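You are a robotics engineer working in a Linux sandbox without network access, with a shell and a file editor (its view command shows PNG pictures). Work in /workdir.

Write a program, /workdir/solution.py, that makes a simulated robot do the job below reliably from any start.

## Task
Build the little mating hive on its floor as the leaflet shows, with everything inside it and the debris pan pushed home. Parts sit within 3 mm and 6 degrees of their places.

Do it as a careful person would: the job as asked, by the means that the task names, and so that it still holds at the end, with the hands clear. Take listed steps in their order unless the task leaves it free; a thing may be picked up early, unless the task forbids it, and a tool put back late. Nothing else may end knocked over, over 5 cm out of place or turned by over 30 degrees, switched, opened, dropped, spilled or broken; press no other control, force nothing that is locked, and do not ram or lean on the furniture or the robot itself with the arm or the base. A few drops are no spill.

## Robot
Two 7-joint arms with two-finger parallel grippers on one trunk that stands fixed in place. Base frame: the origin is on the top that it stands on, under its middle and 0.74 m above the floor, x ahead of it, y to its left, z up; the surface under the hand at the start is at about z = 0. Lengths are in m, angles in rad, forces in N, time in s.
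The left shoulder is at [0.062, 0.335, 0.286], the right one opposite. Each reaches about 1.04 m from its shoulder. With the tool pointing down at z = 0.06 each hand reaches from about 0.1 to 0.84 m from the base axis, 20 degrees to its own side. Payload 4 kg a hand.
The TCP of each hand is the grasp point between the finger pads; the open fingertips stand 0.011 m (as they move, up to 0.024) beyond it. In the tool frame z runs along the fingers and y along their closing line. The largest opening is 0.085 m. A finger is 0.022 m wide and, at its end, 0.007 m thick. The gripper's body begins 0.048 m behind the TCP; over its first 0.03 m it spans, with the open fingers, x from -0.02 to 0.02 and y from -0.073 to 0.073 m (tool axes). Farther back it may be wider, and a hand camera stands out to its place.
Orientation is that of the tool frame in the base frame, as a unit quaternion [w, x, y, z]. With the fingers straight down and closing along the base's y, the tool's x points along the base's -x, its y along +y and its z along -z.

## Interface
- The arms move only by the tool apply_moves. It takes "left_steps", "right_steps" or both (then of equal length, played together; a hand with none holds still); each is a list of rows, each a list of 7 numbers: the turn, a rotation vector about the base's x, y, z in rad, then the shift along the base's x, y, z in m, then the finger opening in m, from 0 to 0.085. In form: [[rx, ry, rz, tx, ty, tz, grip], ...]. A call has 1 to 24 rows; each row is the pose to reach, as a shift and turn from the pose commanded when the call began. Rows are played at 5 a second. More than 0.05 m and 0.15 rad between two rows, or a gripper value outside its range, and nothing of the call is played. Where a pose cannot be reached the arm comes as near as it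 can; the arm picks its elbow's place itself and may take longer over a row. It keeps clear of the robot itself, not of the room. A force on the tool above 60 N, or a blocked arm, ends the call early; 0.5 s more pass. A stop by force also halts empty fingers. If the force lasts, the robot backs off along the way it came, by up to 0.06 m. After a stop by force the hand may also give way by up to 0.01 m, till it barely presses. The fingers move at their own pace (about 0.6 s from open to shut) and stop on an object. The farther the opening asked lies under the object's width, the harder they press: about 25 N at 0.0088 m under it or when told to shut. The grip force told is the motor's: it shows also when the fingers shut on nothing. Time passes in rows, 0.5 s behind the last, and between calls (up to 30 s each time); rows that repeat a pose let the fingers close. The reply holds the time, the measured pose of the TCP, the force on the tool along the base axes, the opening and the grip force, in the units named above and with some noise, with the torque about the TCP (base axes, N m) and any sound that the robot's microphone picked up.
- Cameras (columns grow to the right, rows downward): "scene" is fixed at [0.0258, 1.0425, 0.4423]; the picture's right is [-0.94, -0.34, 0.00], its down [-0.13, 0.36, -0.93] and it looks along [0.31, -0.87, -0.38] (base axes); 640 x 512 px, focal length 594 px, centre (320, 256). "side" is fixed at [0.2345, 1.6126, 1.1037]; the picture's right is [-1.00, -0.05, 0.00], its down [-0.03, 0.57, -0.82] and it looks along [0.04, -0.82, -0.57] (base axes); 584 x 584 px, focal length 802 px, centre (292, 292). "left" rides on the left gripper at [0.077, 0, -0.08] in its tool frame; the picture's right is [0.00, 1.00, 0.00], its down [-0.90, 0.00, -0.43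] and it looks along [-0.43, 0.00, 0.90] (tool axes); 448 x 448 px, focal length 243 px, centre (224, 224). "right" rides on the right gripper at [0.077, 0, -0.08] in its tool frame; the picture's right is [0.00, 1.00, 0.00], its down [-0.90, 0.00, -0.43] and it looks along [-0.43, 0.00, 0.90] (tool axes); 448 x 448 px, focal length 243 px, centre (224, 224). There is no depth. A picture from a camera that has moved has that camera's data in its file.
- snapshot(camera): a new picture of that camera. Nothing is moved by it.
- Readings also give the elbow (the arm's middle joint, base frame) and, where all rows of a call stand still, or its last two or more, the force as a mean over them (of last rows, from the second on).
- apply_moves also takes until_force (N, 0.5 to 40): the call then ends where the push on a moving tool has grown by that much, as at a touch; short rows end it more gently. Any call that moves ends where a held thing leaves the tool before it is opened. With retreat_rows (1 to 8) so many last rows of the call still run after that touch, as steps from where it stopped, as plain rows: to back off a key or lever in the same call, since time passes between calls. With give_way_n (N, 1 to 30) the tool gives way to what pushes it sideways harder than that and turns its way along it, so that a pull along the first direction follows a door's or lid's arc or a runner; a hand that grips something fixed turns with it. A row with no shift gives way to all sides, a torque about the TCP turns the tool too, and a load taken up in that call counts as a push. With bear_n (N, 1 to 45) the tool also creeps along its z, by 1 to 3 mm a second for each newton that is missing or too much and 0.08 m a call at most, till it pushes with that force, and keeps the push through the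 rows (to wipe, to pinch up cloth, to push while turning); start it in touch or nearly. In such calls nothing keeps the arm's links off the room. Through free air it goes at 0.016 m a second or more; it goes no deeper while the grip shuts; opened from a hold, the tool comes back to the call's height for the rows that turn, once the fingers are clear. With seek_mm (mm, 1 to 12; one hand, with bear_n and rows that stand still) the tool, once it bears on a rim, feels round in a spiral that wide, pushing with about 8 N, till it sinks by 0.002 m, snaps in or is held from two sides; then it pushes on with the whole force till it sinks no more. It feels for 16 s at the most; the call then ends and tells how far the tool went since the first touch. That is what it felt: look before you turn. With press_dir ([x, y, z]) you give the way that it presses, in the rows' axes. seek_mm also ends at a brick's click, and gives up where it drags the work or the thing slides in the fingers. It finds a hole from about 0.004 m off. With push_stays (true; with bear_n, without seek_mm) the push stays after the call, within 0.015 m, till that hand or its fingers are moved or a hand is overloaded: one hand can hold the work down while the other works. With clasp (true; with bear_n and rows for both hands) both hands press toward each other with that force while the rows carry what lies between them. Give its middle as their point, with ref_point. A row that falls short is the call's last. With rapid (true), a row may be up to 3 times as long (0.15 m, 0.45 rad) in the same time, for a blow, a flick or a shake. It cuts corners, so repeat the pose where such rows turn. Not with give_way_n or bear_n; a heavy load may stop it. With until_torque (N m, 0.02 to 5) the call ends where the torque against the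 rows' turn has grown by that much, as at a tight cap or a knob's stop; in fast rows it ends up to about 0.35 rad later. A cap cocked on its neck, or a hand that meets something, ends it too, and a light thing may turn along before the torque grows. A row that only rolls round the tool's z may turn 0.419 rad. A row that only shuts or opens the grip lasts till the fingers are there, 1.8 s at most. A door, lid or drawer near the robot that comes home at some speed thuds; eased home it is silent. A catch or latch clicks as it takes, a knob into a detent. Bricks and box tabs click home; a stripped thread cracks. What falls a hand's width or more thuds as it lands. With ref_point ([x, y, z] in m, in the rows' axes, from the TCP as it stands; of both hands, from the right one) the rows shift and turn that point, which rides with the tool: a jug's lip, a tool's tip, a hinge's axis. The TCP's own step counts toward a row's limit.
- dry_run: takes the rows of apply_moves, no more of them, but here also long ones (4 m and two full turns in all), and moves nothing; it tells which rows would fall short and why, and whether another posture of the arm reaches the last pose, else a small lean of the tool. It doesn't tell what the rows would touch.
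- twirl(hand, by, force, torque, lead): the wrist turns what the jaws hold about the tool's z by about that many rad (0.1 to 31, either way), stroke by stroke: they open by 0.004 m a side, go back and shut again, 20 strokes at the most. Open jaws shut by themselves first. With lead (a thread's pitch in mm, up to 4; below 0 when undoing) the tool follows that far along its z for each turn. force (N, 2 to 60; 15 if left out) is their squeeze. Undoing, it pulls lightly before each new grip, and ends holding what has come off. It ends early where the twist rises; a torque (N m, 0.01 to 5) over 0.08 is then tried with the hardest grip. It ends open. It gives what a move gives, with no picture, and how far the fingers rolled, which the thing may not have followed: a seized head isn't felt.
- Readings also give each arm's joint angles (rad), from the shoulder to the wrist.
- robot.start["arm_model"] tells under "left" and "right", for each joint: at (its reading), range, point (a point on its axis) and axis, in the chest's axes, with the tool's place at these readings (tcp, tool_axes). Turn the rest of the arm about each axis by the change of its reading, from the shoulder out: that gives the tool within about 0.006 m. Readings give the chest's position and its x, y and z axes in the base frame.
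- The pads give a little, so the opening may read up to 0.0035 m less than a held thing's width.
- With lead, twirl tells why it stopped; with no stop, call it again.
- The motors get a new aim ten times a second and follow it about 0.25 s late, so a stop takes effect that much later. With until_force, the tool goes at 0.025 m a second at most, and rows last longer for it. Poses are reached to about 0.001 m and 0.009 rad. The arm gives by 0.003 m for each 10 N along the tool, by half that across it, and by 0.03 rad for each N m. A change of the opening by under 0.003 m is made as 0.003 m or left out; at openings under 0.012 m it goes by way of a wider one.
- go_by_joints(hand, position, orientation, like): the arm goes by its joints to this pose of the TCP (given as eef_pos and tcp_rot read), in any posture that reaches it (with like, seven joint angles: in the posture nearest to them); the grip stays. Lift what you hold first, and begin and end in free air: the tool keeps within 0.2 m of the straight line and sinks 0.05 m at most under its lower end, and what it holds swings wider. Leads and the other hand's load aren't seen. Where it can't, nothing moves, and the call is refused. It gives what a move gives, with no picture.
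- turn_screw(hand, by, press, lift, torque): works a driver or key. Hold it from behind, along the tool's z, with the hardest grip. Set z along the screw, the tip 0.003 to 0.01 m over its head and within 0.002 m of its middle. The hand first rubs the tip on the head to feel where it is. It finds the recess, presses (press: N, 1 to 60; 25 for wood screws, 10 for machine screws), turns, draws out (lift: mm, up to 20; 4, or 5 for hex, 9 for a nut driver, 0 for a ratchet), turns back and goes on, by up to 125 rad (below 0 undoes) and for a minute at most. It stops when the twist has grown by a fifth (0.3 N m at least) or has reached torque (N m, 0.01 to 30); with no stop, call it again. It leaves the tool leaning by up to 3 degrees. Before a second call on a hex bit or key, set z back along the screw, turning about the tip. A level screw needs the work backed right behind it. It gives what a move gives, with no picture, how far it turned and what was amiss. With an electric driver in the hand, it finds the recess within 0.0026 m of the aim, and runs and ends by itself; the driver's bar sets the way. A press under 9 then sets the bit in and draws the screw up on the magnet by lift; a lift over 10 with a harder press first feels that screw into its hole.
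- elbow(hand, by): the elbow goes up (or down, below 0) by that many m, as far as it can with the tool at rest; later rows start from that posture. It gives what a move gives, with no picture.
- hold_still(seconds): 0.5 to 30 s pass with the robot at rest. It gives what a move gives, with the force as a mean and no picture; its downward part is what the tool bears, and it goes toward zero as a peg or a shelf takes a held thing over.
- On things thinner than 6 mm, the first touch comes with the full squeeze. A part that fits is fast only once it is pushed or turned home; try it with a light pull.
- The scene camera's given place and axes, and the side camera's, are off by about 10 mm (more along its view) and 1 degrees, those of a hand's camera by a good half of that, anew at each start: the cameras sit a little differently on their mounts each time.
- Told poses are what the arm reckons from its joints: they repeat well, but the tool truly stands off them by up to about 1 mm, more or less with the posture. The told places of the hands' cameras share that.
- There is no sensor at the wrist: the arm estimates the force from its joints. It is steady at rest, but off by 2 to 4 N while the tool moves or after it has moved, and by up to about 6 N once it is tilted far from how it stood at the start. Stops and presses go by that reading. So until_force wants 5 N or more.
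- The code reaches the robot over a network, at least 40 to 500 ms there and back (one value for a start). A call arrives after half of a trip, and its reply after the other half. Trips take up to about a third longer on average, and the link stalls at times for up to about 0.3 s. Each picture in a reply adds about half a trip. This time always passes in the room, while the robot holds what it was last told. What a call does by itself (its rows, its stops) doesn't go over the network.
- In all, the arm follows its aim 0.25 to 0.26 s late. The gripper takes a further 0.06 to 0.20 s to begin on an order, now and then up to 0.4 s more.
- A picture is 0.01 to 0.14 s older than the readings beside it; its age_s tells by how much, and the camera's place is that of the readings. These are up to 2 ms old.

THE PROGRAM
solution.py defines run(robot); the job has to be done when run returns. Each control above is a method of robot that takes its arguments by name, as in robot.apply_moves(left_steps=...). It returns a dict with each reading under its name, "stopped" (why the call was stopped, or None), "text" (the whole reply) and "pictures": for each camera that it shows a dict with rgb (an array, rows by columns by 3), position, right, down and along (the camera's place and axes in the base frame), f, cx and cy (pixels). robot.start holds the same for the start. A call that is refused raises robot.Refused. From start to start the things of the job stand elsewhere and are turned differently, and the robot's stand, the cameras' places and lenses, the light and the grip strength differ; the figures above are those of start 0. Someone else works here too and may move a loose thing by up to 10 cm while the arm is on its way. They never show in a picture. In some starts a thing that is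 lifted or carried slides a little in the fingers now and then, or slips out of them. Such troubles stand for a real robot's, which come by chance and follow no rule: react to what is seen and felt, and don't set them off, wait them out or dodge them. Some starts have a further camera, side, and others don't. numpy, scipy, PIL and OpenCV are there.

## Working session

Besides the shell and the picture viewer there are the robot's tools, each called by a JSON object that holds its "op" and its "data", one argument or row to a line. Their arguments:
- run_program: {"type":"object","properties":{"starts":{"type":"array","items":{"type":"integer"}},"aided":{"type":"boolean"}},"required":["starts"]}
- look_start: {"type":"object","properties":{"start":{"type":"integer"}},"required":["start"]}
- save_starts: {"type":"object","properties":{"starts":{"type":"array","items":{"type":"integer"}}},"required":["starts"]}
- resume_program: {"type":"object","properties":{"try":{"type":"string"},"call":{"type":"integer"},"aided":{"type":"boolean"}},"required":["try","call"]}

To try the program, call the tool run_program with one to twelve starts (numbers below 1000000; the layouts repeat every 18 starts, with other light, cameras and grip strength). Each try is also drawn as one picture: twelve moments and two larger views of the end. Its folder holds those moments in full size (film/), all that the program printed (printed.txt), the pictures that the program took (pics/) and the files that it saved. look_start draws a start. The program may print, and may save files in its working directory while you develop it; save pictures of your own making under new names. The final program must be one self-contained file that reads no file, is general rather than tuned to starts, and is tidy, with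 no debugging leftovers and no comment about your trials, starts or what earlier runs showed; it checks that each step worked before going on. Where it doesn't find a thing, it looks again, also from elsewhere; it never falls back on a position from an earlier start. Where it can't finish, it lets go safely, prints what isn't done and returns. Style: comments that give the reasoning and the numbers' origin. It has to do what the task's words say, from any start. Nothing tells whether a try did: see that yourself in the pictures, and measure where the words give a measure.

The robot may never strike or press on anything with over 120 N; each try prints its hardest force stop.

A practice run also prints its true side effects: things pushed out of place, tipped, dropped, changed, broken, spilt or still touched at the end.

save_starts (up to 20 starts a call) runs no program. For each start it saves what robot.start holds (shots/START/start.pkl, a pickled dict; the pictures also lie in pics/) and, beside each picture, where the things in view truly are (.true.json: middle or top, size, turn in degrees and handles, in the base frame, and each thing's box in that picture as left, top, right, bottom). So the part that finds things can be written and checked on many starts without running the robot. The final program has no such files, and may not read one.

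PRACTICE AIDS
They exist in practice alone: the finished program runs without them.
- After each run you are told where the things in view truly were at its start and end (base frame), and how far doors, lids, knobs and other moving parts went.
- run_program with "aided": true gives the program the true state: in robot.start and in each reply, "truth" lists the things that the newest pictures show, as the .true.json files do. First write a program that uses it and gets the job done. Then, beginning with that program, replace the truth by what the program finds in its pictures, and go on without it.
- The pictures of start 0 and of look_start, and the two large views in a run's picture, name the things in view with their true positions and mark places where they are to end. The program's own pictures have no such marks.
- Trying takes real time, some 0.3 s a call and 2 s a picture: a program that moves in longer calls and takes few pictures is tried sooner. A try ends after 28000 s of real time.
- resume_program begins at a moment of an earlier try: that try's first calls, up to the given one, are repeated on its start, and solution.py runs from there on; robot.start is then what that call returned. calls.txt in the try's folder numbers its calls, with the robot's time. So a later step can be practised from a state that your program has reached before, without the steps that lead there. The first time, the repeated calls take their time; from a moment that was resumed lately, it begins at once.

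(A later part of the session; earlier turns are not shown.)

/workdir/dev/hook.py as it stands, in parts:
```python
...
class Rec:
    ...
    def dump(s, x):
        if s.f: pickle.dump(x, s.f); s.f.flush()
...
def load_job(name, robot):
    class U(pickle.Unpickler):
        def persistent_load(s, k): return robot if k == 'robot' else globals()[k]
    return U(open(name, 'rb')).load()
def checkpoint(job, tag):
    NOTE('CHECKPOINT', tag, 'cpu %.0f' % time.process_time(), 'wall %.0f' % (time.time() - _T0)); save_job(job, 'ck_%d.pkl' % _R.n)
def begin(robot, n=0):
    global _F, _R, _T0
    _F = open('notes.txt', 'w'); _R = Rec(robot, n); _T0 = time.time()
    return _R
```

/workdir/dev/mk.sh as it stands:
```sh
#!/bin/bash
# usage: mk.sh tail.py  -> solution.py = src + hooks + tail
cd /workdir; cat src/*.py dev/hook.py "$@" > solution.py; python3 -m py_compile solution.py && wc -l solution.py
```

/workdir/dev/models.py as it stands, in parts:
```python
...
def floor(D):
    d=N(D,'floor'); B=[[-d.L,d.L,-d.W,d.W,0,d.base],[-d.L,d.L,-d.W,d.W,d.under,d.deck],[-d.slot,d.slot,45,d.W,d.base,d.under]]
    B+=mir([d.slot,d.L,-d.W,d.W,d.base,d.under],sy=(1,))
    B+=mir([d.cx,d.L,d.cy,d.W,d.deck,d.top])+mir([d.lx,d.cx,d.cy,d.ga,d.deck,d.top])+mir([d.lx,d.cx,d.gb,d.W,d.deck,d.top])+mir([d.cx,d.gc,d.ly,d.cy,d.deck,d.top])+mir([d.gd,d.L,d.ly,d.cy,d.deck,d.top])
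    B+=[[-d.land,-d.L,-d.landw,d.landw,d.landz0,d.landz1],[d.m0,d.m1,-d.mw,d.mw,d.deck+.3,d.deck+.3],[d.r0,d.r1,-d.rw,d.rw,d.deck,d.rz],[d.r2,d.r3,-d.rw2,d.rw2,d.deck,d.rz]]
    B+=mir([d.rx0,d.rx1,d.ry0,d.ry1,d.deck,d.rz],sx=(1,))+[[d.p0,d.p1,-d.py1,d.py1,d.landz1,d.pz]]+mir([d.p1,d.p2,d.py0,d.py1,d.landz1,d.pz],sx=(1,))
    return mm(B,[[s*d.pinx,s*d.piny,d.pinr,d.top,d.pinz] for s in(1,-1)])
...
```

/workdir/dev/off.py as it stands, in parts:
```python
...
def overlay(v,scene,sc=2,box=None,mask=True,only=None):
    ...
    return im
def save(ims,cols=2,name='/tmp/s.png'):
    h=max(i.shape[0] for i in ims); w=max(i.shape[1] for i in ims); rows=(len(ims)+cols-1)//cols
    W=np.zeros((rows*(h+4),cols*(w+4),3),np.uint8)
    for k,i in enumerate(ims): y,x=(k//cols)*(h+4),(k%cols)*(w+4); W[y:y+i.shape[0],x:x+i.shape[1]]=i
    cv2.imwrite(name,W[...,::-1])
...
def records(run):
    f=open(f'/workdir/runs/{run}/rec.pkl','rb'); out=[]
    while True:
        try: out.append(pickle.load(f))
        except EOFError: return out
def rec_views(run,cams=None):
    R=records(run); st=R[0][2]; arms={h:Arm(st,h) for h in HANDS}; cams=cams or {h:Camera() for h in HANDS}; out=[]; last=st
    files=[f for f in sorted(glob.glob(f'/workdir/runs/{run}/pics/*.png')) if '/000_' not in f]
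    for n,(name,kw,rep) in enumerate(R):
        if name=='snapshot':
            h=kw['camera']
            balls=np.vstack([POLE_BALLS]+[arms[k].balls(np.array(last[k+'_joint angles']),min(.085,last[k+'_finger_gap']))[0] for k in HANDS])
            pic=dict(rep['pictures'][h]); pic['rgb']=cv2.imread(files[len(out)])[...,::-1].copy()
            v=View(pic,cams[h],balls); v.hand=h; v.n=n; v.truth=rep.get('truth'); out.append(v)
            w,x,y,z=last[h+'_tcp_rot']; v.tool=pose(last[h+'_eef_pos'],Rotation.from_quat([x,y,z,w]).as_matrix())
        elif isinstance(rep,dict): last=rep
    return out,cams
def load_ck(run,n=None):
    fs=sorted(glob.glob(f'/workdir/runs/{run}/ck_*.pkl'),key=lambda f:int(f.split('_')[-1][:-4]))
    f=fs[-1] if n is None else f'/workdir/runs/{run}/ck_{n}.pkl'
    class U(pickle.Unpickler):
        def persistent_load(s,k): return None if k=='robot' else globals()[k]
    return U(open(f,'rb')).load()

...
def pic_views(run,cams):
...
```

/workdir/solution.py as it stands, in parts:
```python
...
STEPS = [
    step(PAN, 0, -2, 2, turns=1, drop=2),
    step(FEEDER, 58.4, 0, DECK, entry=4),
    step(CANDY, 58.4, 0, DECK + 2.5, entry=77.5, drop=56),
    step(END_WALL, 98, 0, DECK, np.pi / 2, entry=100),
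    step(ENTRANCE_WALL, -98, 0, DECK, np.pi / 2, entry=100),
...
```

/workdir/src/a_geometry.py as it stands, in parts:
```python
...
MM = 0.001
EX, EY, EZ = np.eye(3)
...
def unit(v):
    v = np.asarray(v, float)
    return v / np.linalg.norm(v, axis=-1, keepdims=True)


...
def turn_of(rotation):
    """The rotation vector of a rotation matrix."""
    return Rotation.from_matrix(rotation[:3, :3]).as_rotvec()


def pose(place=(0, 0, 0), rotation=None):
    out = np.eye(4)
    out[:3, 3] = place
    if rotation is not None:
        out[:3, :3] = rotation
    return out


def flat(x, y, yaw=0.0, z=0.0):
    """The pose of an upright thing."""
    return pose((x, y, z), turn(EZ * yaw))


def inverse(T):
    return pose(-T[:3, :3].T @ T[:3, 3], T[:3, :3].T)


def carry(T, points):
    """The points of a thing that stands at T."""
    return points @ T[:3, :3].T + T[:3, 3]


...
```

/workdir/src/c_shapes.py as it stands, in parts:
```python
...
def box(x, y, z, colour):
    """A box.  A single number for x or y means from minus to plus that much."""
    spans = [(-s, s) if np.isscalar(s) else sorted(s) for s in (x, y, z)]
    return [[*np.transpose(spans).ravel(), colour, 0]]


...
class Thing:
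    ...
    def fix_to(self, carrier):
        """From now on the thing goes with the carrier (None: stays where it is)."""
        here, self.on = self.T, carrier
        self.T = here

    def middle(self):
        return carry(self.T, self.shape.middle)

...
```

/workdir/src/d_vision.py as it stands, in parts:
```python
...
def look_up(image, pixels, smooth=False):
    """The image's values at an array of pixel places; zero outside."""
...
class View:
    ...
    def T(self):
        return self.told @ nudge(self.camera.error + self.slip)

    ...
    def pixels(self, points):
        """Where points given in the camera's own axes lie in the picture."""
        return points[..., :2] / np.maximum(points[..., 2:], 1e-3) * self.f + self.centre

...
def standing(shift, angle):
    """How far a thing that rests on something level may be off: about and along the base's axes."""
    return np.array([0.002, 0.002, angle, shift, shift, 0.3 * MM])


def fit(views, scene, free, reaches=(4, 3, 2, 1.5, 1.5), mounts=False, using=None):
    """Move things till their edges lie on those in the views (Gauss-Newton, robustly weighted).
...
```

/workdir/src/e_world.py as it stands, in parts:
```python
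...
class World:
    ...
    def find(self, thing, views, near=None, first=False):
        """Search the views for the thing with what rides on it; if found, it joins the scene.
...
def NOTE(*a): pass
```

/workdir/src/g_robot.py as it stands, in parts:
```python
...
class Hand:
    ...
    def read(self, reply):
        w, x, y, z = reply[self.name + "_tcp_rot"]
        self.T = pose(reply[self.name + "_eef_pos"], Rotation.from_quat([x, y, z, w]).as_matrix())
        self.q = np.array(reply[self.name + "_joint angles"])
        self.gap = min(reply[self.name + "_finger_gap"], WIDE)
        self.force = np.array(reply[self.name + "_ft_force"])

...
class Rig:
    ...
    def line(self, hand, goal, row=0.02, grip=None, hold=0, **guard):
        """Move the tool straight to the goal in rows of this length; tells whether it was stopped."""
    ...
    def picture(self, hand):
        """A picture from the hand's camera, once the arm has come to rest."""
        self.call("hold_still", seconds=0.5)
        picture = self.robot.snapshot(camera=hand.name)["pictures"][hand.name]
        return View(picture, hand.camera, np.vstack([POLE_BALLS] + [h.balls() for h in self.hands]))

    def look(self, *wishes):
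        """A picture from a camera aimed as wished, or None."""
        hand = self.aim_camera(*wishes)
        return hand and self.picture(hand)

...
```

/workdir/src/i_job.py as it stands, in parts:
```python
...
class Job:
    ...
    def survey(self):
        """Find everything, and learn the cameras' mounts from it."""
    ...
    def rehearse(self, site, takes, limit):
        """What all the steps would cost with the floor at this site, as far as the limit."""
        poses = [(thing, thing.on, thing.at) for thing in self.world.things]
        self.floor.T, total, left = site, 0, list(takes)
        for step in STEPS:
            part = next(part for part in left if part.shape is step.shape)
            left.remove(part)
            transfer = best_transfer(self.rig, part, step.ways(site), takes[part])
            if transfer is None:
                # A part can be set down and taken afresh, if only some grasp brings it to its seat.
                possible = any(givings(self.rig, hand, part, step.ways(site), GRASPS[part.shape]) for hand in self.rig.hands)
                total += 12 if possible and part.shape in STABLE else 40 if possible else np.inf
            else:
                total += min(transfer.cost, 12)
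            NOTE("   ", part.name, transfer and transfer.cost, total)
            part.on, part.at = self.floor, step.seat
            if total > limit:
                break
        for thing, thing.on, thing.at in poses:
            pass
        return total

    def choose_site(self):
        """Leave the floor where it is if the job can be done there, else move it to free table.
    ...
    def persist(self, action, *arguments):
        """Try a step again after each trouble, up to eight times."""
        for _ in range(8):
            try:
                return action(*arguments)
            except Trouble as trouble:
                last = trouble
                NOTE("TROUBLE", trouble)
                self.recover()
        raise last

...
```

```bash
cd /workdir; cat > dev/tail.py <<'EOF'
def run(robot):
    cfg = eval(open('/workdir/dev/cfg.txt').read())
    resumed = robot.start.get('time_s', 0) > 0
    r = begin(robot, cfg['call'] if resumed else 0)
    try:
        if resumed:
            job = load_job('/workdir/runs/%s/ck_%d.pkl' % (cfg['try'], cfg['call']), r)
            for h in job.rig.hands: h.read(robot.start)
        else:
            job = Job(r); job.survey(); job.sited = False
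            for t in job.world.scene: NOTE('is', t.name, t.T)
            for h in job.rig.hands: NOTE(h.name, h.camera.error * 1000)
            checkpoint(job, 'survey')
        if not job.sited:
            site = job.choose_site()
            if site is not None: job.persist(job.move_floor, site)
            job.sited = True; checkpoint(job, 'site')
        for step in STEPS[len(job.built):cfg.get('upto', 15)]:
            job.persist(job.place, step); checkpoint(job, 'after ' + job.built[-1].name)
        print('DONE', len(job.built))
    except Exception as e:
        NOTE(traceback.format_exc()); print('FAILED', e)
    pickle.dump(AIMS, open('aims.pkl', 'wb'))
EOF
echo "{}" > dev/cfg.txt; sed -i 's/^            NOTE("   ", part.name, transfer and transfer.cost, total)\n//' src/i_job.py; python3 - <<'EOF'
p='/workdir/src/i_job.py'; s=open(p).read()
s=s.replace('''            NOTE("   ", part.name, transfer and transfer.cost, total)\n''','')
s=s.replace("for _ in range(8):\n            try:\n                return action","for _ in range(3):\n            try:\n                return action")
open(p,'w').write(s)
EOF
dev/mk.sh dev/tail.py
```

```text
2013 solution.py
```

{"op": "run_program", "data": {
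  "starts": [17],
  "aided": true
}}

```text
start 17: the program ran to its end; ended at 256 s after 109 calls; force stops 0; side effects: hive feeder is still touched; picture: runs/013_start17/film.png
truly, at the start (base frame, m): hive floor middle [0.253, 0.039, 0.067], turned 72.0 degrees; debris pan middle [0.491, 0.179, 0.014], turned 172.0 degrees; notched side wall middle [0.276, 0.292, 0.058], turned -89.0 degrees; notched side wall middle [0.32, 0.293, 0.058], turned -89.0 degrees; entrance wall middle [0.188, 0.291, 0.058], turned -89.0 degrees; end wall middle [0.232, 0.292, 0.058], turned -89.0 degrees; wax frame middle [0.296, -0.261, 0.051], turned -89.0 degrees; wax frame middle [0.295, -0.215, 0.051], turned -89.0 degrees; wax frame middle [0.294, -0.169, 0.051], turned -89.0 degrees; queen excluder middle [0.296, -0.307, 0.057], turned -89.0 degrees; feeder middle [0.113, -0.487, 0.04], turned -133.0 degrees; bee candy middle [0.217, -0.549, 0.017], turned -34.0 degrees; crown board middle [0.491, 0.392, 0.011], turned 91.0 degrees; queen cell middle [0.333, 0.519, 0.022], turned -154.0 degrees; entrance block middle [0.186, 0.52, 0.012], turned 24.0 degrees; hive roof middle [0.468, -0.509, 0.029], turned -106.0 degrees
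truly, at the end (base frame, m): hive floor middle [0.178, 0.063, 0.067], turned 73.0 degrees; debris pan middle [0.274, 0.051, 0.017], turned 73.0 degrees; notched side wall middle [0.276, 0.292, 0.058], turned -89.0 degrees; notched side wall middle [0.32, 0.293, 0.058], turned -89.0 degrees; entrance wall middle [0.188, 0.291, 0.058], turned -89.0 degrees; end wall middle [0.232, 0.292, 0.058], turned -89.0 degrees; wax frame middle [0.296, -0.261, 0.051], turned -89.0 degrees; wax frame middle [0.295, -0.215, 0.051], turned -89.0 degrees; wax frame middle [0.294, -0.169, 0.051], turned -89.0 degrees; queen excluder middle [0.296, -0.307, 0.057], turned -89.0 degrees; feeder middle [0.267, 0.112, 0.172], turned 72.0 degrees; bee candy middle [0.217, -0.549, 0.017], turned -34.0 degrees; crown board middle [0.491, 0.392, 0.011], turned 91.0 degrees; queen cell middle [0.333, 0.519, 0.022], turned -154.0 degrees; entrance block middle [0.186, 0.52, 0.012], turned 24.0 degrees; hive roof middle [0.468, -0.509, 0.029], turned -106.0 degrees
FAILED the feeder met something on its way
```

```bash
cd /workdir; sed -n '/CHECKPOINT survey/,$p' runs/013_start17/notes.txt | cut -c1-230 | head -70
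```

```text
[42] CHECKPOINT survey cpu 24 wall 116
[42] site here <257.8 54.9 0.3 yaw 72.04 tilt 0.07> 7.45 937
[42] CHECKPOINT site cpu 35 wall 127
[42] TAKE debris pan left lean 0 [  0.    -78.5    32.921] open 40 cost 0.589
[47] confirm debris pan <489.2 166.7 0.8 yaw 172.39 tilt 0.59> 0.863 0.903 1170
[50] confirm debris pan <489.4 167.2 0.9 yaw 172.64 tilt 0.54> 0.761 0.805 878
[52] gap 16 of 16
[60] measure debris pan in jaws [ 1.1554  2.7122 -0.5617 -1.5816 -0.2411 -0.3178] sd [3.3944 2.995  4.0968 0.6518 0.4808 0.6724] (np.float64(0.48150940791878694), np.float64(0.7904691831025588), np.int64(400))
[60]    floor <257.8 54.9 0.3 yaw 72.04 tilt 0.07> [0. 0. 0.] sd [ 2.   2.  20.   2.   2.   0.3] (0.0, 0.0, 0)
[60]    part on floor <-0.1 -135.6 48.9 yaw 0.27 tilt 0.43>
[64] measure debris pan in jaws [-0.305   0.7453  1.95   -0.2152  0.0058 -0.2748] sd [3.3651 2.9467 4.0728 0.6502 0.4799 0.6687] (np.float64(0.4716859650970305), np.float64(0.7727373514239955), np.int64(412))
[64]    floor <257.8 54.9 0.3 yaw 72.04 tilt 0.07> [0. 0. 0.] sd [ 2.   2.  20.   2.   2.   0.3] (0.0, np.float64(0.002460620831698179), 0)
[64]    part on floor <0.6 -126.5 4.5 yaw -0.31 tilt 0.07>
[65] lined up [ 0.356  -0.1112 -0.0521] <0.5 -127.4 4.0 yaw -0.31 tilt 0.07>
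[66] entered None <0.0 -119.3 4.7 yaw -0.31 tilt 0.07> [ 3.1  1.7 -1.4]
[68] seated None <-0.2 -0.8 3.8 yaw 0.05 tilt 0.05> [-3.5  2.2 -2.5]
[73] CHECK debris pan <-0.0 -3.7 -0.4 yaw -0.24 tilt 0.36> 2.95 0.428 (np.float64(0.7519420535806962), np.float64(0.826100204712487), np.int64(286)) floor <256.7 55.1 0.2 yaw 72.38 tilt 0.07> (np.float64(0.11459693855781544), np.f
[73] CHECKPOINT after debris pan cpu 37 wall 204
[73] TAKE feeder right lean 24 [ 0.      3.3544 73.5341] open 69 cost 1.92
[78] confirm feeder <112.5 -488.5 0.3 yaw -131.81 tilt 0.05> 0.331 0.575 816
[78] confirm feeder <112.6 -484.4 -0.1 yaw -133.52 tilt 0.05> 0.742 0.566 816
[78] confirm feeder <136.6 -510.4 -0.0 yaw 39.32 tilt 0.01> 0.284 0.552 690
[81] confirm feeder <112.9 -485.3 0.0 yaw -132.81 tilt 0.05> 0.183 0.206 752
[81] confirm feeder <59.7 -494.5 -0.1 yaw -131.59 tilt 0.12> 0.712 0.632 636
[81] confirm feeder <98.1 -520.1 0.0 yaw -125.96 tilt 0.00> 0.0972 0.619 784
[82] TROUBLE the feeder has moved
[82] TAKE feeder right lean 24 [ 0.      3.3544 73.5341] open 69 cost 2.24
[87] confirm feeder <61.0 -493.5 -0.2 yaw -132.04 tilt 0.07> 0.72 0.335 816
[87] confirm feeder <63.2 -496.9 -0.1 yaw -133.65 tilt 0.01> 0.517 0.387 822
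[90] confirm feeder <60.8 -493.5 -0.1 yaw -131.94 tilt 0.03> 0.714 0.51 748
[92] gap 45.1 of 45
[100] measure feeder in jaws [  0.6373 -11.0459   5.6974  -0.1045   0.4198   0.4013] sd [3.4878 4.103  3.4626 0.6008 0.4352 0.5341] (np.float64(0.2598967473484665), np.float64(0.6283968344654155), np.int64(586))
[100]    floor <256.3 53.8 0.4 yaw 72.01 tilt 0.03> [-0.3975 -1.2249  0.1538] sd [1.7834 1.7144 2.7732 0.6777 0.5267 0.2848] (np.float64(0.11457324965176344), np.float64(0.45889214380973453), np.int64(3938))
[100]    part on floor <59.8 -1.0 158.7 yaw -0.08 tilt 0.80>
[102] stopped apply_moves stopped in row 7 (right hand): the force on the tool changed by as much as was asked; the commanded pose now lies on the row's line, as far along as the tool got
[103] TROUBLE the feeder met something on its way
[106] measure feeder in jaws [  1.0718 -12.8827   1.2729   0.5947   0.1087   0.1095] sd [3.5109 5.8619 3.8842 0.5989 0.4378 0.6303] (np.float64(0.20420238367347682), np.float64(0.6363222551797427), np.int64(590))
[106]    floor <256.2 54.8 0.5 yaw 71.74 tilt 0.07> [-0.0337  0.9891  0.0944] sd [1.7923 1.7096 2.7854 0.6756 0.5277 0.2834] (np.float64(0.11547824021362228), np.float64(0.4317994781965045), np.int64(3938))
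[106]    part on floor <57.3 -0.6 158.8 yaw 0.22 tilt 0.64>
[108] stopped apply_moves stopped in row 7 (right hand): the force on the tool changed by as much as was asked; the commanded pose now lies on the row's line, as far along as the tool got
[109] TROUBLE the feeder met something on its way
[109] Traceback (most recent call last):
  File "solution.py", line 2009, in run
    job.persist(job.place, step); checkpoint(job, 'after ' + job.built[-1].name)
    ~~~~~~~~~~~^^^^^^^^^^^^^^^^^
  File "solution.py", line 1916, in persist
    raise last
  File "solution.py", line 1911, in persist
    return action(*arguments)
  File "solution.py", line 1939, in place
    self.insert(hand, step, plan)
    ~~~~~~~~~~~^^^^^^^^^^^^^^^^^^
  File "solution.py", line 1828, in insert
    raise Trouble(f"the {part.name} met something on its way")
<run_path>.Trouble: the feeder met something on its way
```

View /workdir/runs/013_start17/film.png

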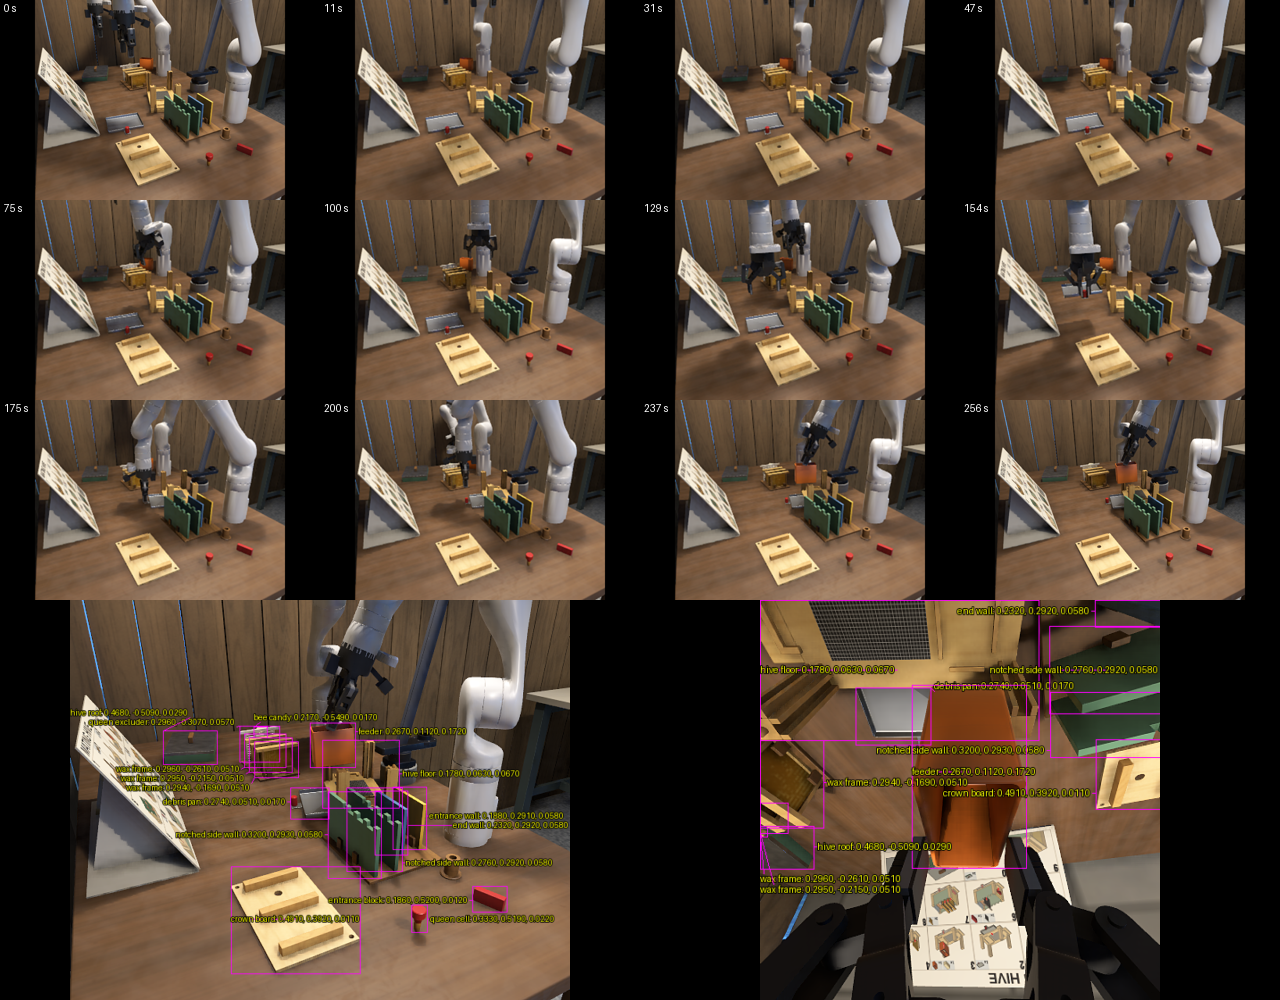

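```bash
cd /workdir; cat > dev/pics.py <<'EOF'
"""usage: pics.py run n1 n2 ... [-z x0,y0,x1,y1] [-s scale]  (call numbers of snapshots)"""
import sys,glob,cv2,numpy as np,pickle
a=sys.argv[1:]; run=a.pop(0); box=None; sc=1; cols=3
for k in ('-z','-s','-c'):
    if k in a:
        i=a.index(k); v=a[i+1]; del a[i:i+2]
        if k=='-z': box=eval(v)
        elif k=='-s': sc=float(v)
        else: cols=int(v)
files=[f for f in sorted(glob.glob(f'/workdir/runs/{run}/pics/*.png')) if '/000_' not in f]
ns=[int(l.split()[0]) for l in open(f'/workdir/runs/{run}/calls.txt') if 'snapshot' in l][-len(files):]
ims=[]
for n in map(int,a):
    k=int(np.argmin(abs(np.array(ns)-n))); im=cv2.imread(files[k])
    if box: im=im[box[1]:box[3],box[0]:box[2]]
    im=cv2.resize(im,None,fx=sc,fy=sc,interpolation=cv2.INTER_CUBIC); im=(255*(im/255.)**0.75).astype(np.uint8)
    cv2.putText(im,str(ns[k]),(4,16),0,.55,(255,255,255),1); ims.append(im)
h,w=ims[0].shape[:2]; cols=min(cols,len(ims)); W=np.zeros((-(-len(ims)//cols)*(h+3),cols*(w+3),3),np.uint8)
for k,i in enumerate(ims): W[k//cols*(h+3):k//cols*(h+3)+h,k%cols*(w+3):k%cols*(w+3)+w]=i
cv2.imwrite('/tmp/s.png',W)
EOF
python3 dev/pics.py 013_start17 60 64 73 78 81 100; python3 - <<'EOF'
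exec(open('/workdir/dev/off.py').read())
R=records('013_start17')
for n in range(64,74):
    name,kw,rep=R[n]; print(n,name,rep.get('left_eef_pos'),rep.get('left_ft_force'),rep.get('left_torque'),[ (t['name'],t['centre'],t['yaw']) for t in rep.get('truth',[]) if t['name'] in('hive floor','debris pan')])
print(R[67][2]['text'][:900]); print(R[68][2]['text'][:900])
EOF
```

```text
64 snapshot None None None [('hive floor', [0.253, 0.039, 0.067], 72.0), ('debris pan', [0.391, 0.012, 0.017], 71.0)]
65 apply_moves [0.4554, -0.0093, 0.0366] [1.3, 2.1, -2.7] [-0.4, 0.04, 0.31] [('hive floor', [0.253, 0.039, 0.067], 72.0), ('debris pan', [0.392, 0.012, 0.017], 71.0)]
66 apply_moves [0.4475, -0.0073, 0.0374] [3.1, 1.7, -1.4] [-0.26, -0.04, 0.19] [('hive floor', [0.25, 0.04, 0.067], 72.0), ('debris pan', [0.384, 0.014, 0.017], 72.0)]
67 apply_moves [0.3396, 0.0279, 0.0368] [-0.9, 1.3, -3.0] [-0.2, -0.19, 0.04] [('hive floor', [0.18, 0.061, 0.067], 72.0), ('debris pan', [0.279, 0.047, 0.018], 72.0)]
68 apply_moves [0.335, 0.0295, 0.0364] [-3.5, 2.2, -2.5] [-0.45, -0.62, 0.14] [('hive floor', [0.18, 0.061, 0.067], 72.0), ('debris pan', [0.275, 0.049, 0.018], 72.0)]
69 apply_moves [0.3348, 0.0296, 0.0364] [-3.5, 2.3, -1.8] [-0.44, -0.53, 0.11] [('hive floor', [0.18, 0.061, 0.067], 72.0), ('debris pan', [0.275, 0.049, 0.017], 72.0)]
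70 apply_moves [0.3353, 0.0294, 0.0669] [0.2, 3.3, -1.4] [-0.46, -0.03, 0.09] [('hive floor', [0.18, 0.061, 0.067], 72.0), ('debris pan', [0.275, 0.049, 0.017], 72.0)]
71 apply_moves [0.335, 0.0297, 0.117] [-1.0, 2.8, -0.8] [-0.48, -0.27, -0.05] [('hive floor', [0.18, 0.061, 0.067], 72.0), ('debris pan', [0.275, 0.049, 0.017], 72.0)]
72 hold_still [0.3351, 0.0297, 0.1164] [-0.9, 3.0, -0.8] [-0.48, -0.24, -0.05] [('hive floor', [0.18, 0.061, 0.067], 72.0), ('debris pan', [0.275, 0.049, 0.017], 72.0)]
73 snapshot None None None [('hive floor', [0.18, 0.061, 0.067], 72.0), ('debris pan', [0.275, 0.049, 0.017], 72.0)]
time_s: 174.6
left_eef_pos: [0.3396, 0.0279, 0.0368]
left_tcp_rot: [-0.001, 0.988, -0.154, -0.003]
left_ft_force: [-0.9, 1.3, -3.0]
left_torque: [-0.2, -0.19, 0.04]
left_finger_gap: 0.016
left_grasp_force: 30.9
left_joint angles: [0.808, 0.658, -0.012, 1.963, 0.007, 0.525, -0.515]
left_elbow: [0.241, 0.1481, 0.6189]
right_eef_pos: [0.1995, -0.5034, 0.4947]
right_tcp_rot: [0.055, -0.207, 0.971, -0.108]
right_ft_force: [0.2, -0.2, -1.6]
right_torque: [0.05, 0.05, -0.15]
right_finger_gap: 0.0851
right_grasp_force: 0.0
right_joint angles: [-0.895, -0.353, 0.003, 1.552, 0.0, 1.698, -1.822]
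right_elbow: [-0.0349, -0.2201, 0.6811]
left joints allow a turn about the tool's z of: [4.712, -3.665]
chest position: [-0.0001, -0.0001, 0.2858]
chest axes: [[1.0, 0.0, 0.0], [0.0, 1.0, 0.0], [0.0, 0.0, 1.0]]
time_s: 176.2
left_eef_pos: [0.335, 0.0295, 0.0364]
left_tcp_rot: [0.0, 0.988, -0.155, -0.004]
left_ft_force: [-3.5, 2.2, -2.5]
left_torque: [-0.45, -0.62, 0.14]
left_finger_gap: 0.016
left_grasp_force: 30.8
left_joint angles: [0.815, 0.653, -0.012, 1.979, 0.007, 0.515, -0.52]
left_elbow: [0.2389, 0.1479, 0.6201]
right_eef_pos: [0.1995, -0.5034, 0.4947]
right_tcp_rot: [0.055, -0.207, 0.971, -0.108]
right_ft_force: [0.5, -0.4, -1.4]
right_torque: [0.08, 0.09, -0.16]
right_finger_gap: 0.0851
right_grasp_force: 0.1
right_joint angles: [-0.895, -0.353, 0.003, 1.552, 0.0, 1.698, -1.822]
right_elbow: [-0.0349, -0.2201, 0.6811]
left joints allow a turn about the tool's z of: [4.712, -3.665]
chest position: [-0.0001, -0.0001, 0.2858]
chest axes: [[1.0, 0.0, 0.0], [0.0, 1.0, 0.0], [0.0, 0.0, 1.0]]
```

View /tmp/s.png

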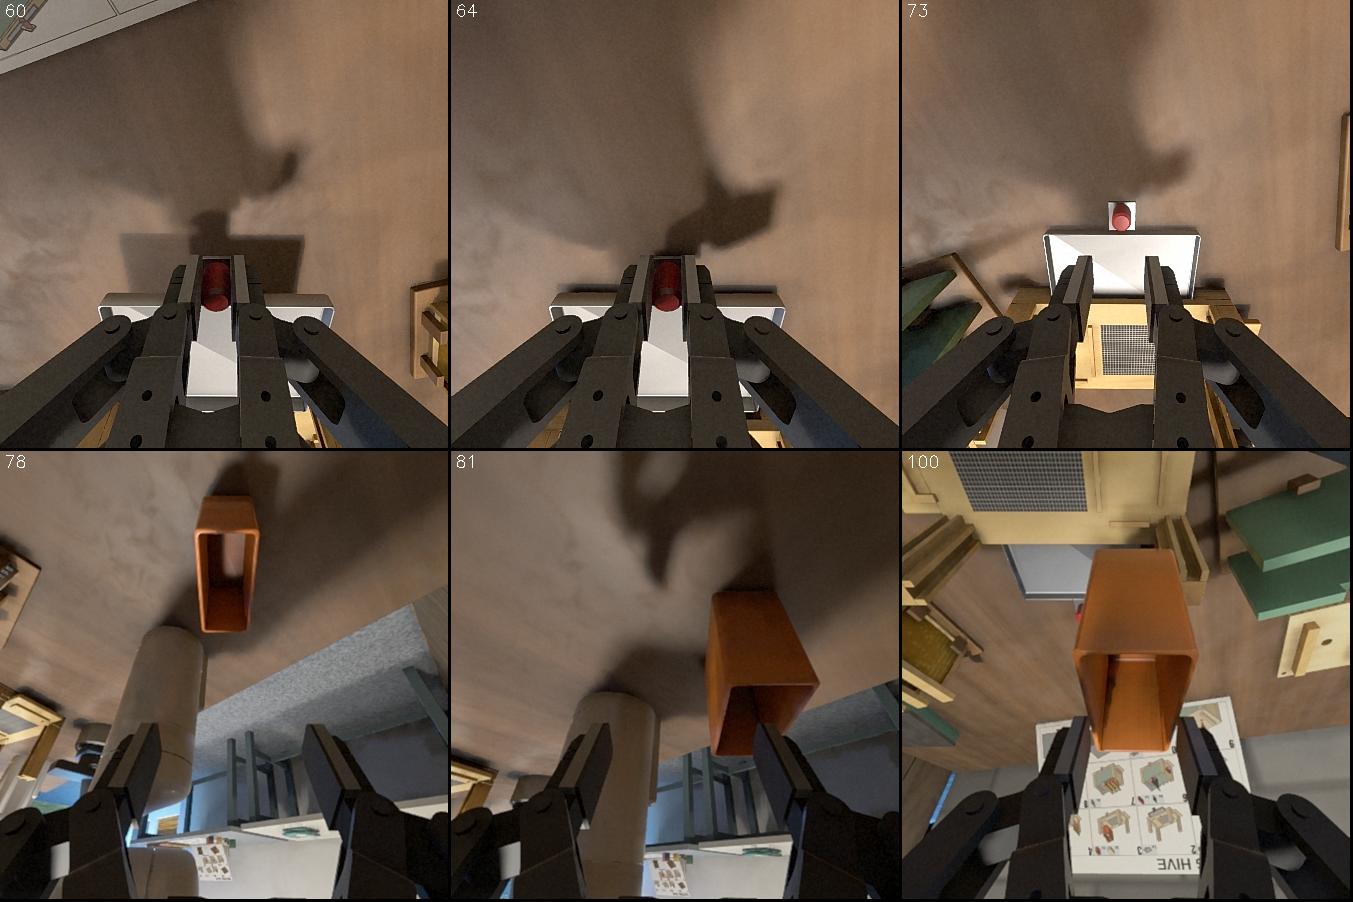

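```bash
cd /workdir; cat > /tmp/tail.py <<'EOF'
def run(robot):
    r = begin(robot, 73)
    job = load_job('/workdir/runs/013_start17/ck_73.pkl', r); rig = job.rig; W = job.world
    for h in rig.hands: h.read(robot.start)
    W.pan.fix_to(None); W.floor.T = flat(.1851, .0767, np.radians(72))
    for loc, d, dist in (((-.06, -.067, .01), (-.45, -1, .3), .13), ((.06, -.067, .01), (.45, -1, .3), .13), ((0, -.067, .01), (0, -1, .3), .2)):
        want = unit(W.floor.T[:3, :3] @ np.array(d))
        v = rig.look(carry(W.floor.T, np.array([loc]) + [[0, -.003, .01]]), dist, None, lambda ds: 30 * (1 - ds @ want))
    checkpoint(job, 'x')
EOF
dev/mk.sh /tmp/tail.py
```

```text
1999 solution.py
```

{"op": "resume_program", "data": {
  "try": "013_start17",
  "call": 73,
  "aided": true
}}

```text
start 17: the program ran to its end; ended at 213 s after 12 calls; force stops 0; side effects: none; picture: runs/014_start17/film.png
truly, at the start (base frame, m): hive floor middle [0.253, 0.039, 0.067], turned 72.0 degrees; debris pan middle [0.491, 0.179, 0.014], turned 172.0 degrees; notched side wall middle [0.276, 0.292, 0.058], turned -89.0 degrees; notched side wall middle [0.32, 0.293, 0.058], turned -89.0 degrees; entrance wall middle [0.188, 0.291, 0.058], turned -89.0 degrees; end wall middle [0.232, 0.292, 0.058], turned -89.0 degrees; wax frame middle [0.296, -0.261, 0.051], turned -89.0 degrees; wax frame middle [0.295, -0.215, 0.051], turned -89.0 degrees; wax frame middle [0.294, -0.169, 0.051], turned -89.0 degrees; queen excluder middle [0.296, -0.307, 0.057], turned -89.0 degrees; feeder middle [0.113, -0.487, 0.04], turned -133.0 degrees; bee candy middle [0.217, -0.549, 0.017], turned -34.0 degrees; crown board middle [0.491, 0.392, 0.011], turned 91.0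 degrees; queen cell middle [0.333, 0.519, 0.022], turned -154.0 degrees; entrance block middle [0.186, 0.52, 0.012], turned 24.0 degrees; hive roof middle [0.468, -0.509, 0.029], turned -106.0 degrees
truly, at the end (base frame, m): hive floor middle [0.18, 0.061, 0.067], turned 72.0 degrees; debris pan middle [0.275, 0.049, 0.017], turned 72.0 degrees; notched side wall middle [0.276, 0.292, 0.058], turned -89.0 degrees; notched side wall middle [0.32, 0.293, 0.058], turned -89.0 degrees; entrance wall middle [0.188, 0.291, 0.058], turned -89.0 degrees; end wall middle [0.232, 0.292, 0.058], turned -89.0 degrees; wax frame middle [0.296, -0.261, 0.051], turned -89.0 degrees; wax frame middle [0.295, -0.215, 0.051], turned -89.0 degrees; wax frame middle [0.294, -0.169, 0.051], turned -89.0 degrees; queen excluder middle [0.296, -0.307, 0.057], turned -89.0 degrees; feeder middle [0.113, -0.487, 0.04], turned -133.0 degrees; crown board middle [0.491, 0.392, 0.011], turned 91.0 degrees; queen cell middle [0.333, 0.519, 0.022], turned -154.0 degrees; entrance block middle [0.186, 0.52, 0.012], turned 24.0 degrees; hive roof middle [0.468, -0.509, 0.029], turned -106.0 degrees; frame holder middle [0.295, -0.238, 0.015], turned 1.0 degrees
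```

```bash
cd /workdir; cat runs/014_start17/calls.txt | tail -14 | tr '\n' ';'; ls runs/014_start17/pics; cat > /tmp/t15.py <<'EOF'
exec(open('/workdir/dev/off.py').read())
job=load_ck('014_start17'); W=job.world
vs=pic_views('014_start17',{h.name:h.camera for h in job.rig.hands})[-3:]
W.pan.T=flat(.275,.049,np.radians(72),.002)@flat(0,.0135)
print(W.find(W.floor,vs,(W.floor.middle(),.05),True),W.floor.T[:3,3])
fit(vs,W.scene,{W.floor:standing(.003,.02),W.pan:np.array([.03,.03,.03,.003,.003,.003])},(8,6,4,3,2,1.5))
T=inverse(W.floor.T)@W.pan.T; print(T[:3,3]*1000,np.degrees(turn_of(T)),W.floor.T[:3,3]*1000)
ims=[]
for v in vs:
    ims.append(overlay(v,W.scene,2,box=(60,90,400,270),mask=False,only=[W.floor,W.pan])); im=cv2.resize(v.rgb,None,fx=2,fy=2,interpolation=cv2.INTER_CUBIC); ims.append((255*(im/255.)**0.55).astype(np.uint8)[180:540,120:800])
save(ims,2)
EOF
python3 /tmp/t15.py
```

```text
72 181.6 s hold_still;73 181.7 s snapshot;74 187.0 s go_by_joints;75 188.2 s hold_still;76 188.3 s snapshot;77 195.1 s go_by_joints;78 196.2 s hold_still;79 196.4 s snapshot;80 199.9 s go_by_joints;81 202.7 s go_by_joints;82 206.9 s go_by_joints;83 211.1 s go_by_joints;84 212.2 s hold_still;85 212.4 s snapshot;093_left.json
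093_left.png
097_left.json
097_left.png
100_left.json
100_left.png
108_right.json
108_right.png
True [0.1853 0.0779 0.0002]
[  0.4527 -80.9511   3.5812] [ 1.6287 -0.1781  0.2912] [185.0424  77.8952   0.3484]
```

View /tmp/s.png

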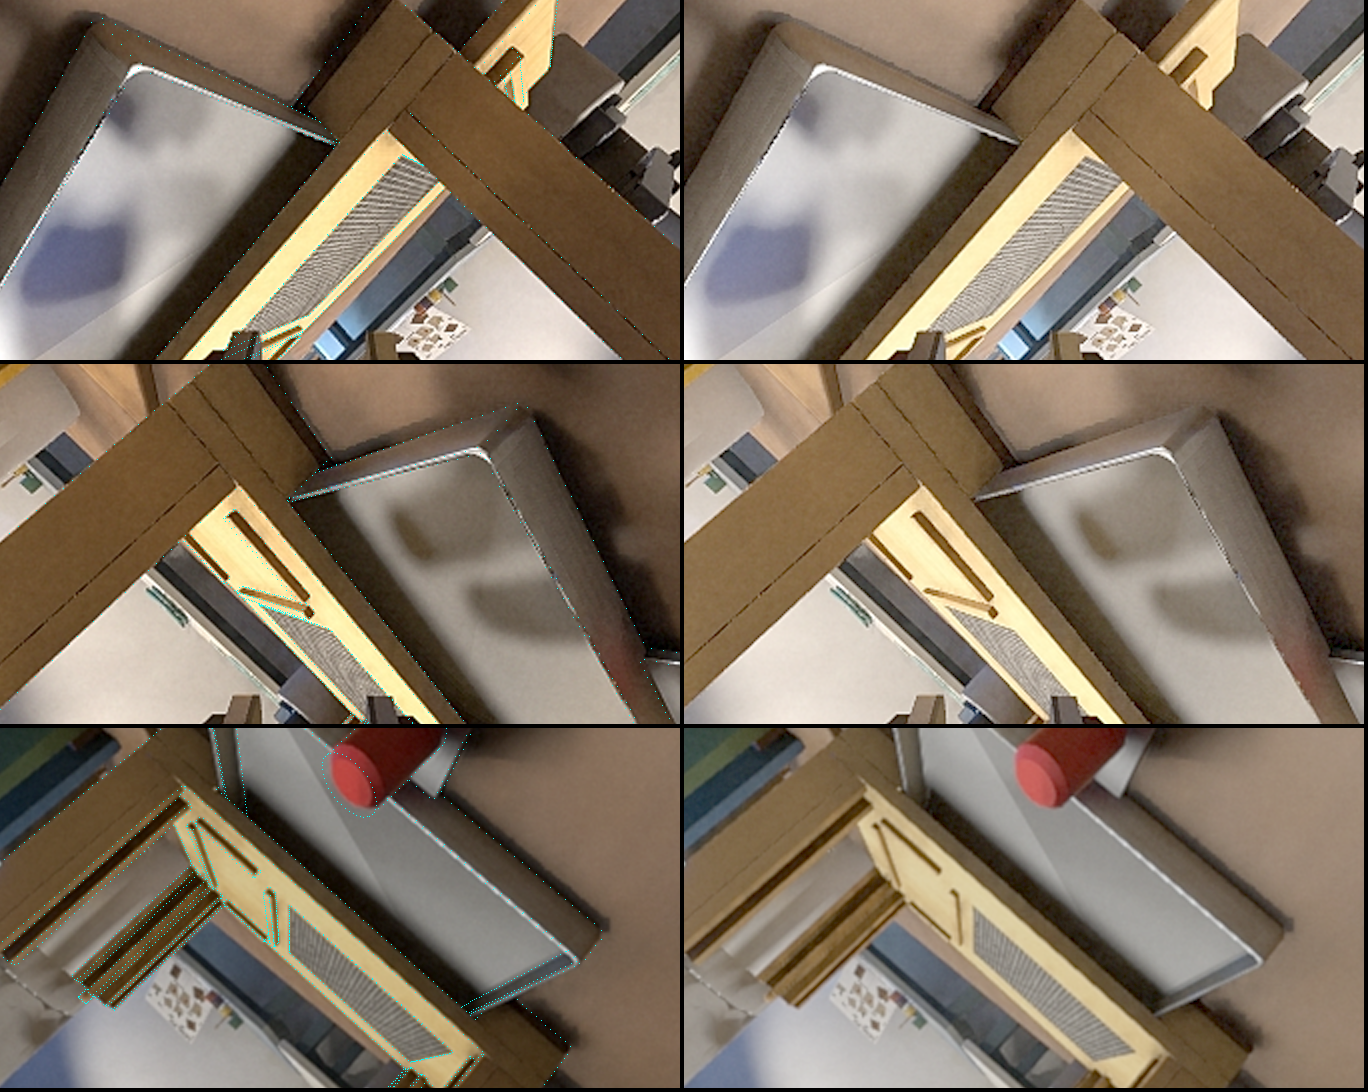

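```bash
cd /workdir; cat >> dev/off.py <<'EOF'
def rectify(v,T,u,w,ur,wr,sc=16,gamma=.6,grid=5):
    """plane through T's origin spanned by local axes u,w; ranges in mm"""
    a=np.arange(ur[0],ur[1],1/sc); b=np.arange(wr[1],wr[0],-1/sc)
    P=(a[None,:,None]*np.array(u)+b[:,None,None]*np.array(w))*MM
    im=look_up(v.rgb,v.pixels(carry(inverse(v.T)@T,P)),True).astype(float); im=(255*(im/np.percentile(im,97)).clip(0,1)**gamma).astype(np.uint8).copy()
    for x in range(int(np.ceil(ur[0])),ur[1]):
        p=int((x-ur[0])*sc); cv2.line(im,(p,0),(p,12 if x%grid==0 else 5),(0,255,255),1)
        if x%grid==0: cv2.putText(im,str(x),(p-8,24),0,.4,(0,255,255),1)
    for z in range(int(np.ceil(wr[0])),wr[1]):
        p=int((wr[1]-z)*sc); cv2.line(im,(0,p),(12 if z%grid==0 else 5,p),(0,255,255),1); cv2.line(im,(im.shape[1]-6,p),(im.shape[1],p),(0,255,255),1)
        if z%grid==0: cv2.putText(im,str(z),(14,p+4),0,.4,(0,255,255),1)
    return im
EOF
cat >> /tmp/t15.py <<'EOF'
F=W.floor.T@pose((0,-.067,0))
save([rectify(vs[0],F,EX,EZ,(-95,-55),(-4,30),14),rectify(vs[1],F,EX,EZ,(55,95),(-4,30),14)],2)
EOF
python3 /tmp/t15.py
```

```text
True [0.1853 0.0779 0.0002]
[  0.4527 -80.9511   3.5812] [ 1.6287 -0.1781  0.2912] [185.0424  77.8952   0.3484]
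```

View /tmp/s.png

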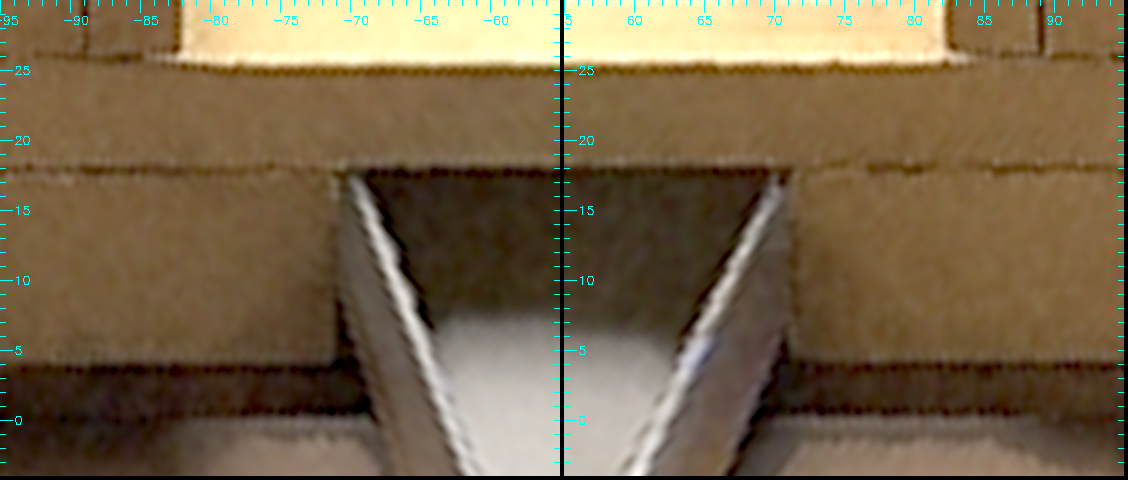

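```bash
cd /workdir; cat > /tmp/tail.py <<'EOF'
def run(robot):
    r = begin(robot, 73)
    job = load_job('/workdir/runs/013_start17/ck_73.pkl', r); rig = job.rig; W = job.world
    for h in rig.hands: h.read(robot.start)
    h = rig.hands[0]; F = flat(.185, .0779, np.radians(72)); R = h.aim[:3, :3]
    def at(y, z): return pose(carry(F, np.array([0.0005, y, z]) * MM), R)
    def tr(): NOTE([(t['name'], t['centre'], t['yaw']) for t in r.truth if t['name'] in ('hive floor', 'debris pan')], h.force, r.last['text'][-200:] if 'sound' in r.last['text'] else '')
    rig.line(h, at(-180, 100), grip=.005); rig.line(h, at(-180, 37)); rig.picture(h); tr()
    for y in (-160, -140, -120, -105, -98, -95, -93, -91, -89, -87):
        rig.line(h, at(y, 37), .003, hold=2); NOTE(y); tr()
    rig.line(h, at(-110, 37)); rig.line(h, at(-110, 120), grip=.085); rig.picture(h); tr()
    W.floor.T = F; W.pan.at = flat(0, -.002, 0, .004)
    for d in ((-.8, -1, .6), (.8, -1, .6), (0, -.1, 1)):
        want = unit(F[:3, :3] @ np.array(d))
        rig.look(carry(F, np.array([[0, -.075, .03]])), .15, None, lambda ds: 30 * (1 - ds @ want))
    checkpoint(job, 'x')
EOF
dev/mk.sh /tmp/tail.py
```

```text
2006 solution.py
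```

{"op": "resume_program", "data": {
  "try": "013_start17",
  "call": 73,
  "aided": true
}}

```text
start 17: the program ran to its end; ended at 240 s after 27 calls; force stops 0; side effects: none; picture: runs/015_start17/film.png
truly, at the start (base frame, m): hive floor middle [0.253, 0.039, 0.067], turned 72.0 degrees; debris pan middle [0.491, 0.179, 0.014], turned 172.0 degrees; notched side wall middle [0.276, 0.292, 0.058], turned -89.0 degrees; notched side wall middle [0.32, 0.293, 0.058], turned -89.0 degrees; entrance wall middle [0.188, 0.291, 0.058], turned -89.0 degrees; end wall middle [0.232, 0.292, 0.058], turned -89.0 degrees; wax frame middle [0.296, -0.261, 0.051], turned -89.0 degrees; wax frame middle [0.295, -0.215, 0.051], turned -89.0 degrees; wax frame middle [0.294, -0.169, 0.051], turned -89.0 degrees; queen excluder middle [0.296, -0.307, 0.057], turned -89.0 degrees; feeder middle [0.113, -0.487, 0.04], turned -133.0 degrees; bee candy middle [0.217, -0.549, 0.017], turned -34.0 degrees; crown board middle [0.491, 0.392, 0.011], turned 91.0 degrees; queen cell middle [0.333, 0.519, 0.022], turned -154.0 degrees; entrance block middle [0.186, 0.52, 0.012], turned 24.0 degrees; hive roof middle [0.468, -0.509, 0.029], turned -106.0 degrees
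truly, at the end (base frame, m): hive floor middle [0.168, 0.065, 0.067], turned 72.0 degrees; debris pan middle [0.194, 0.074, 0.018], turned 72.0 degrees; notched side wall middle [0.276, 0.292, 0.058], turned -89.0 degrees; notched side wall middle [0.32, 0.293, 0.058], turned -89.0 degrees; entrance wall middle [0.188, 0.291, 0.058], turned -89.0 degrees; end wall middle [0.232, 0.292, 0.058], turned -89.0 degrees; wax frame middle [0.296, -0.261, 0.051], turned -89.0 degrees; wax frame middle [0.295, -0.215, 0.051], turned -89.0 degrees; wax frame middle [0.294, -0.169, 0.051], turned -89.0 degrees; queen excluder middle [0.296, -0.307, 0.057], turned -89.0 degrees; feeder middle [0.113, -0.487, 0.04], turned -133.0 degrees; bee candy middle [0.217, -0.549, 0.017], turned -34.0 degrees; crown board middle [0.491, 0.392, 0.011], turned 91.0 degrees; queen cell middle [0.333, 0.519, 0.022], turned -154.0 degrees; entrance block middle [0.186, 0.52, 0.012], turned 24.0 degrees; hive roof middle [0.468, -0.509, 0.029], turned -106.0 degrees
```

```bash
cd /workdir; cut -c1-220 runs/015_start17/notes.txt
```

```text
[77] [('hive floor', [0.18, 0.061, 0.067], 72.0), ('debris pan', [0.275, 0.049, 0.017], 72.0)] [ 0.   0.6 -2.3] 
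[78] -160
[78] [('hive floor', [0.18, 0.061, 0.067], 72.0), ('debris pan', [0.262, 0.053, 0.018], 72.0)] [-0.1  0.6 -1.4] 
[79] -140
[79] [('hive floor', [0.18, 0.061, 0.067], 72.0), ('debris pan', [0.243, 0.058, 0.018], 72.0)] [-0.2  2.8 -1.5] 
[80] -120
[80] [('hive floor', [0.18, 0.061, 0.067], 72.0), ('debris pan', [0.225, 0.064, 0.018], 72.0)] [-0.5  2.9  0.2] 
[81] -105
[81] [('hive floor', [0.18, 0.062, 0.067], 72.0), ('debris pan', [0.21, 0.069, 0.018], 73.0)] [-0.9  1.   0.6] 
[82] -98
[82] [('hive floor', [0.179, 0.062, 0.067], 72.0), ('debris pan', [0.205, 0.071, 0.018], 72.0)] [ 1.5  0.7 -0.9] 
[83] -95
[83] [('hive floor', [0.174, 0.064, 0.067], 72.0), ('debris pan', [0.2, 0.072, 0.018], 72.0)] [-1.8  1.6 -0.9] 
[84] -93
[84] [('hive floor', [0.172, 0.064, 0.067], 72.0), ('debris pan', [0.199, 0.073, 0.018], 72.0)] [-1.   1.6  0.3] 
[85] -91
[85] [('hive floor', [0.171, 0.064, 0.067], 72.0), ('debris pan', [0.197, 0.073, 0.018], 72.0)] [0.1 1.9 0.1] 
[86] -89
[86] [('hive floor', [0.17, 0.065, 0.067], 72.0), ('debris pan', [0.196, 0.073, 0.018], 72.0)] [ 1.1  1.5 -0.1] 
[87] -87
[87] [('hive floor', [0.168, 0.065, 0.067], 72.0), ('debris pan', [0.194, 0.074, 0.018], 72.0)] [ 1.1  0.9 -0.2] 
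[91] [('hive floor', [0.168, 0.065, 0.067], 72.0), ('debris pan', [0.194, 0.074, 0.018], 72.0)] [-1.7  0.7 -1.7] 
[100] CHECKPOINT x cpu 4 wall 64
```

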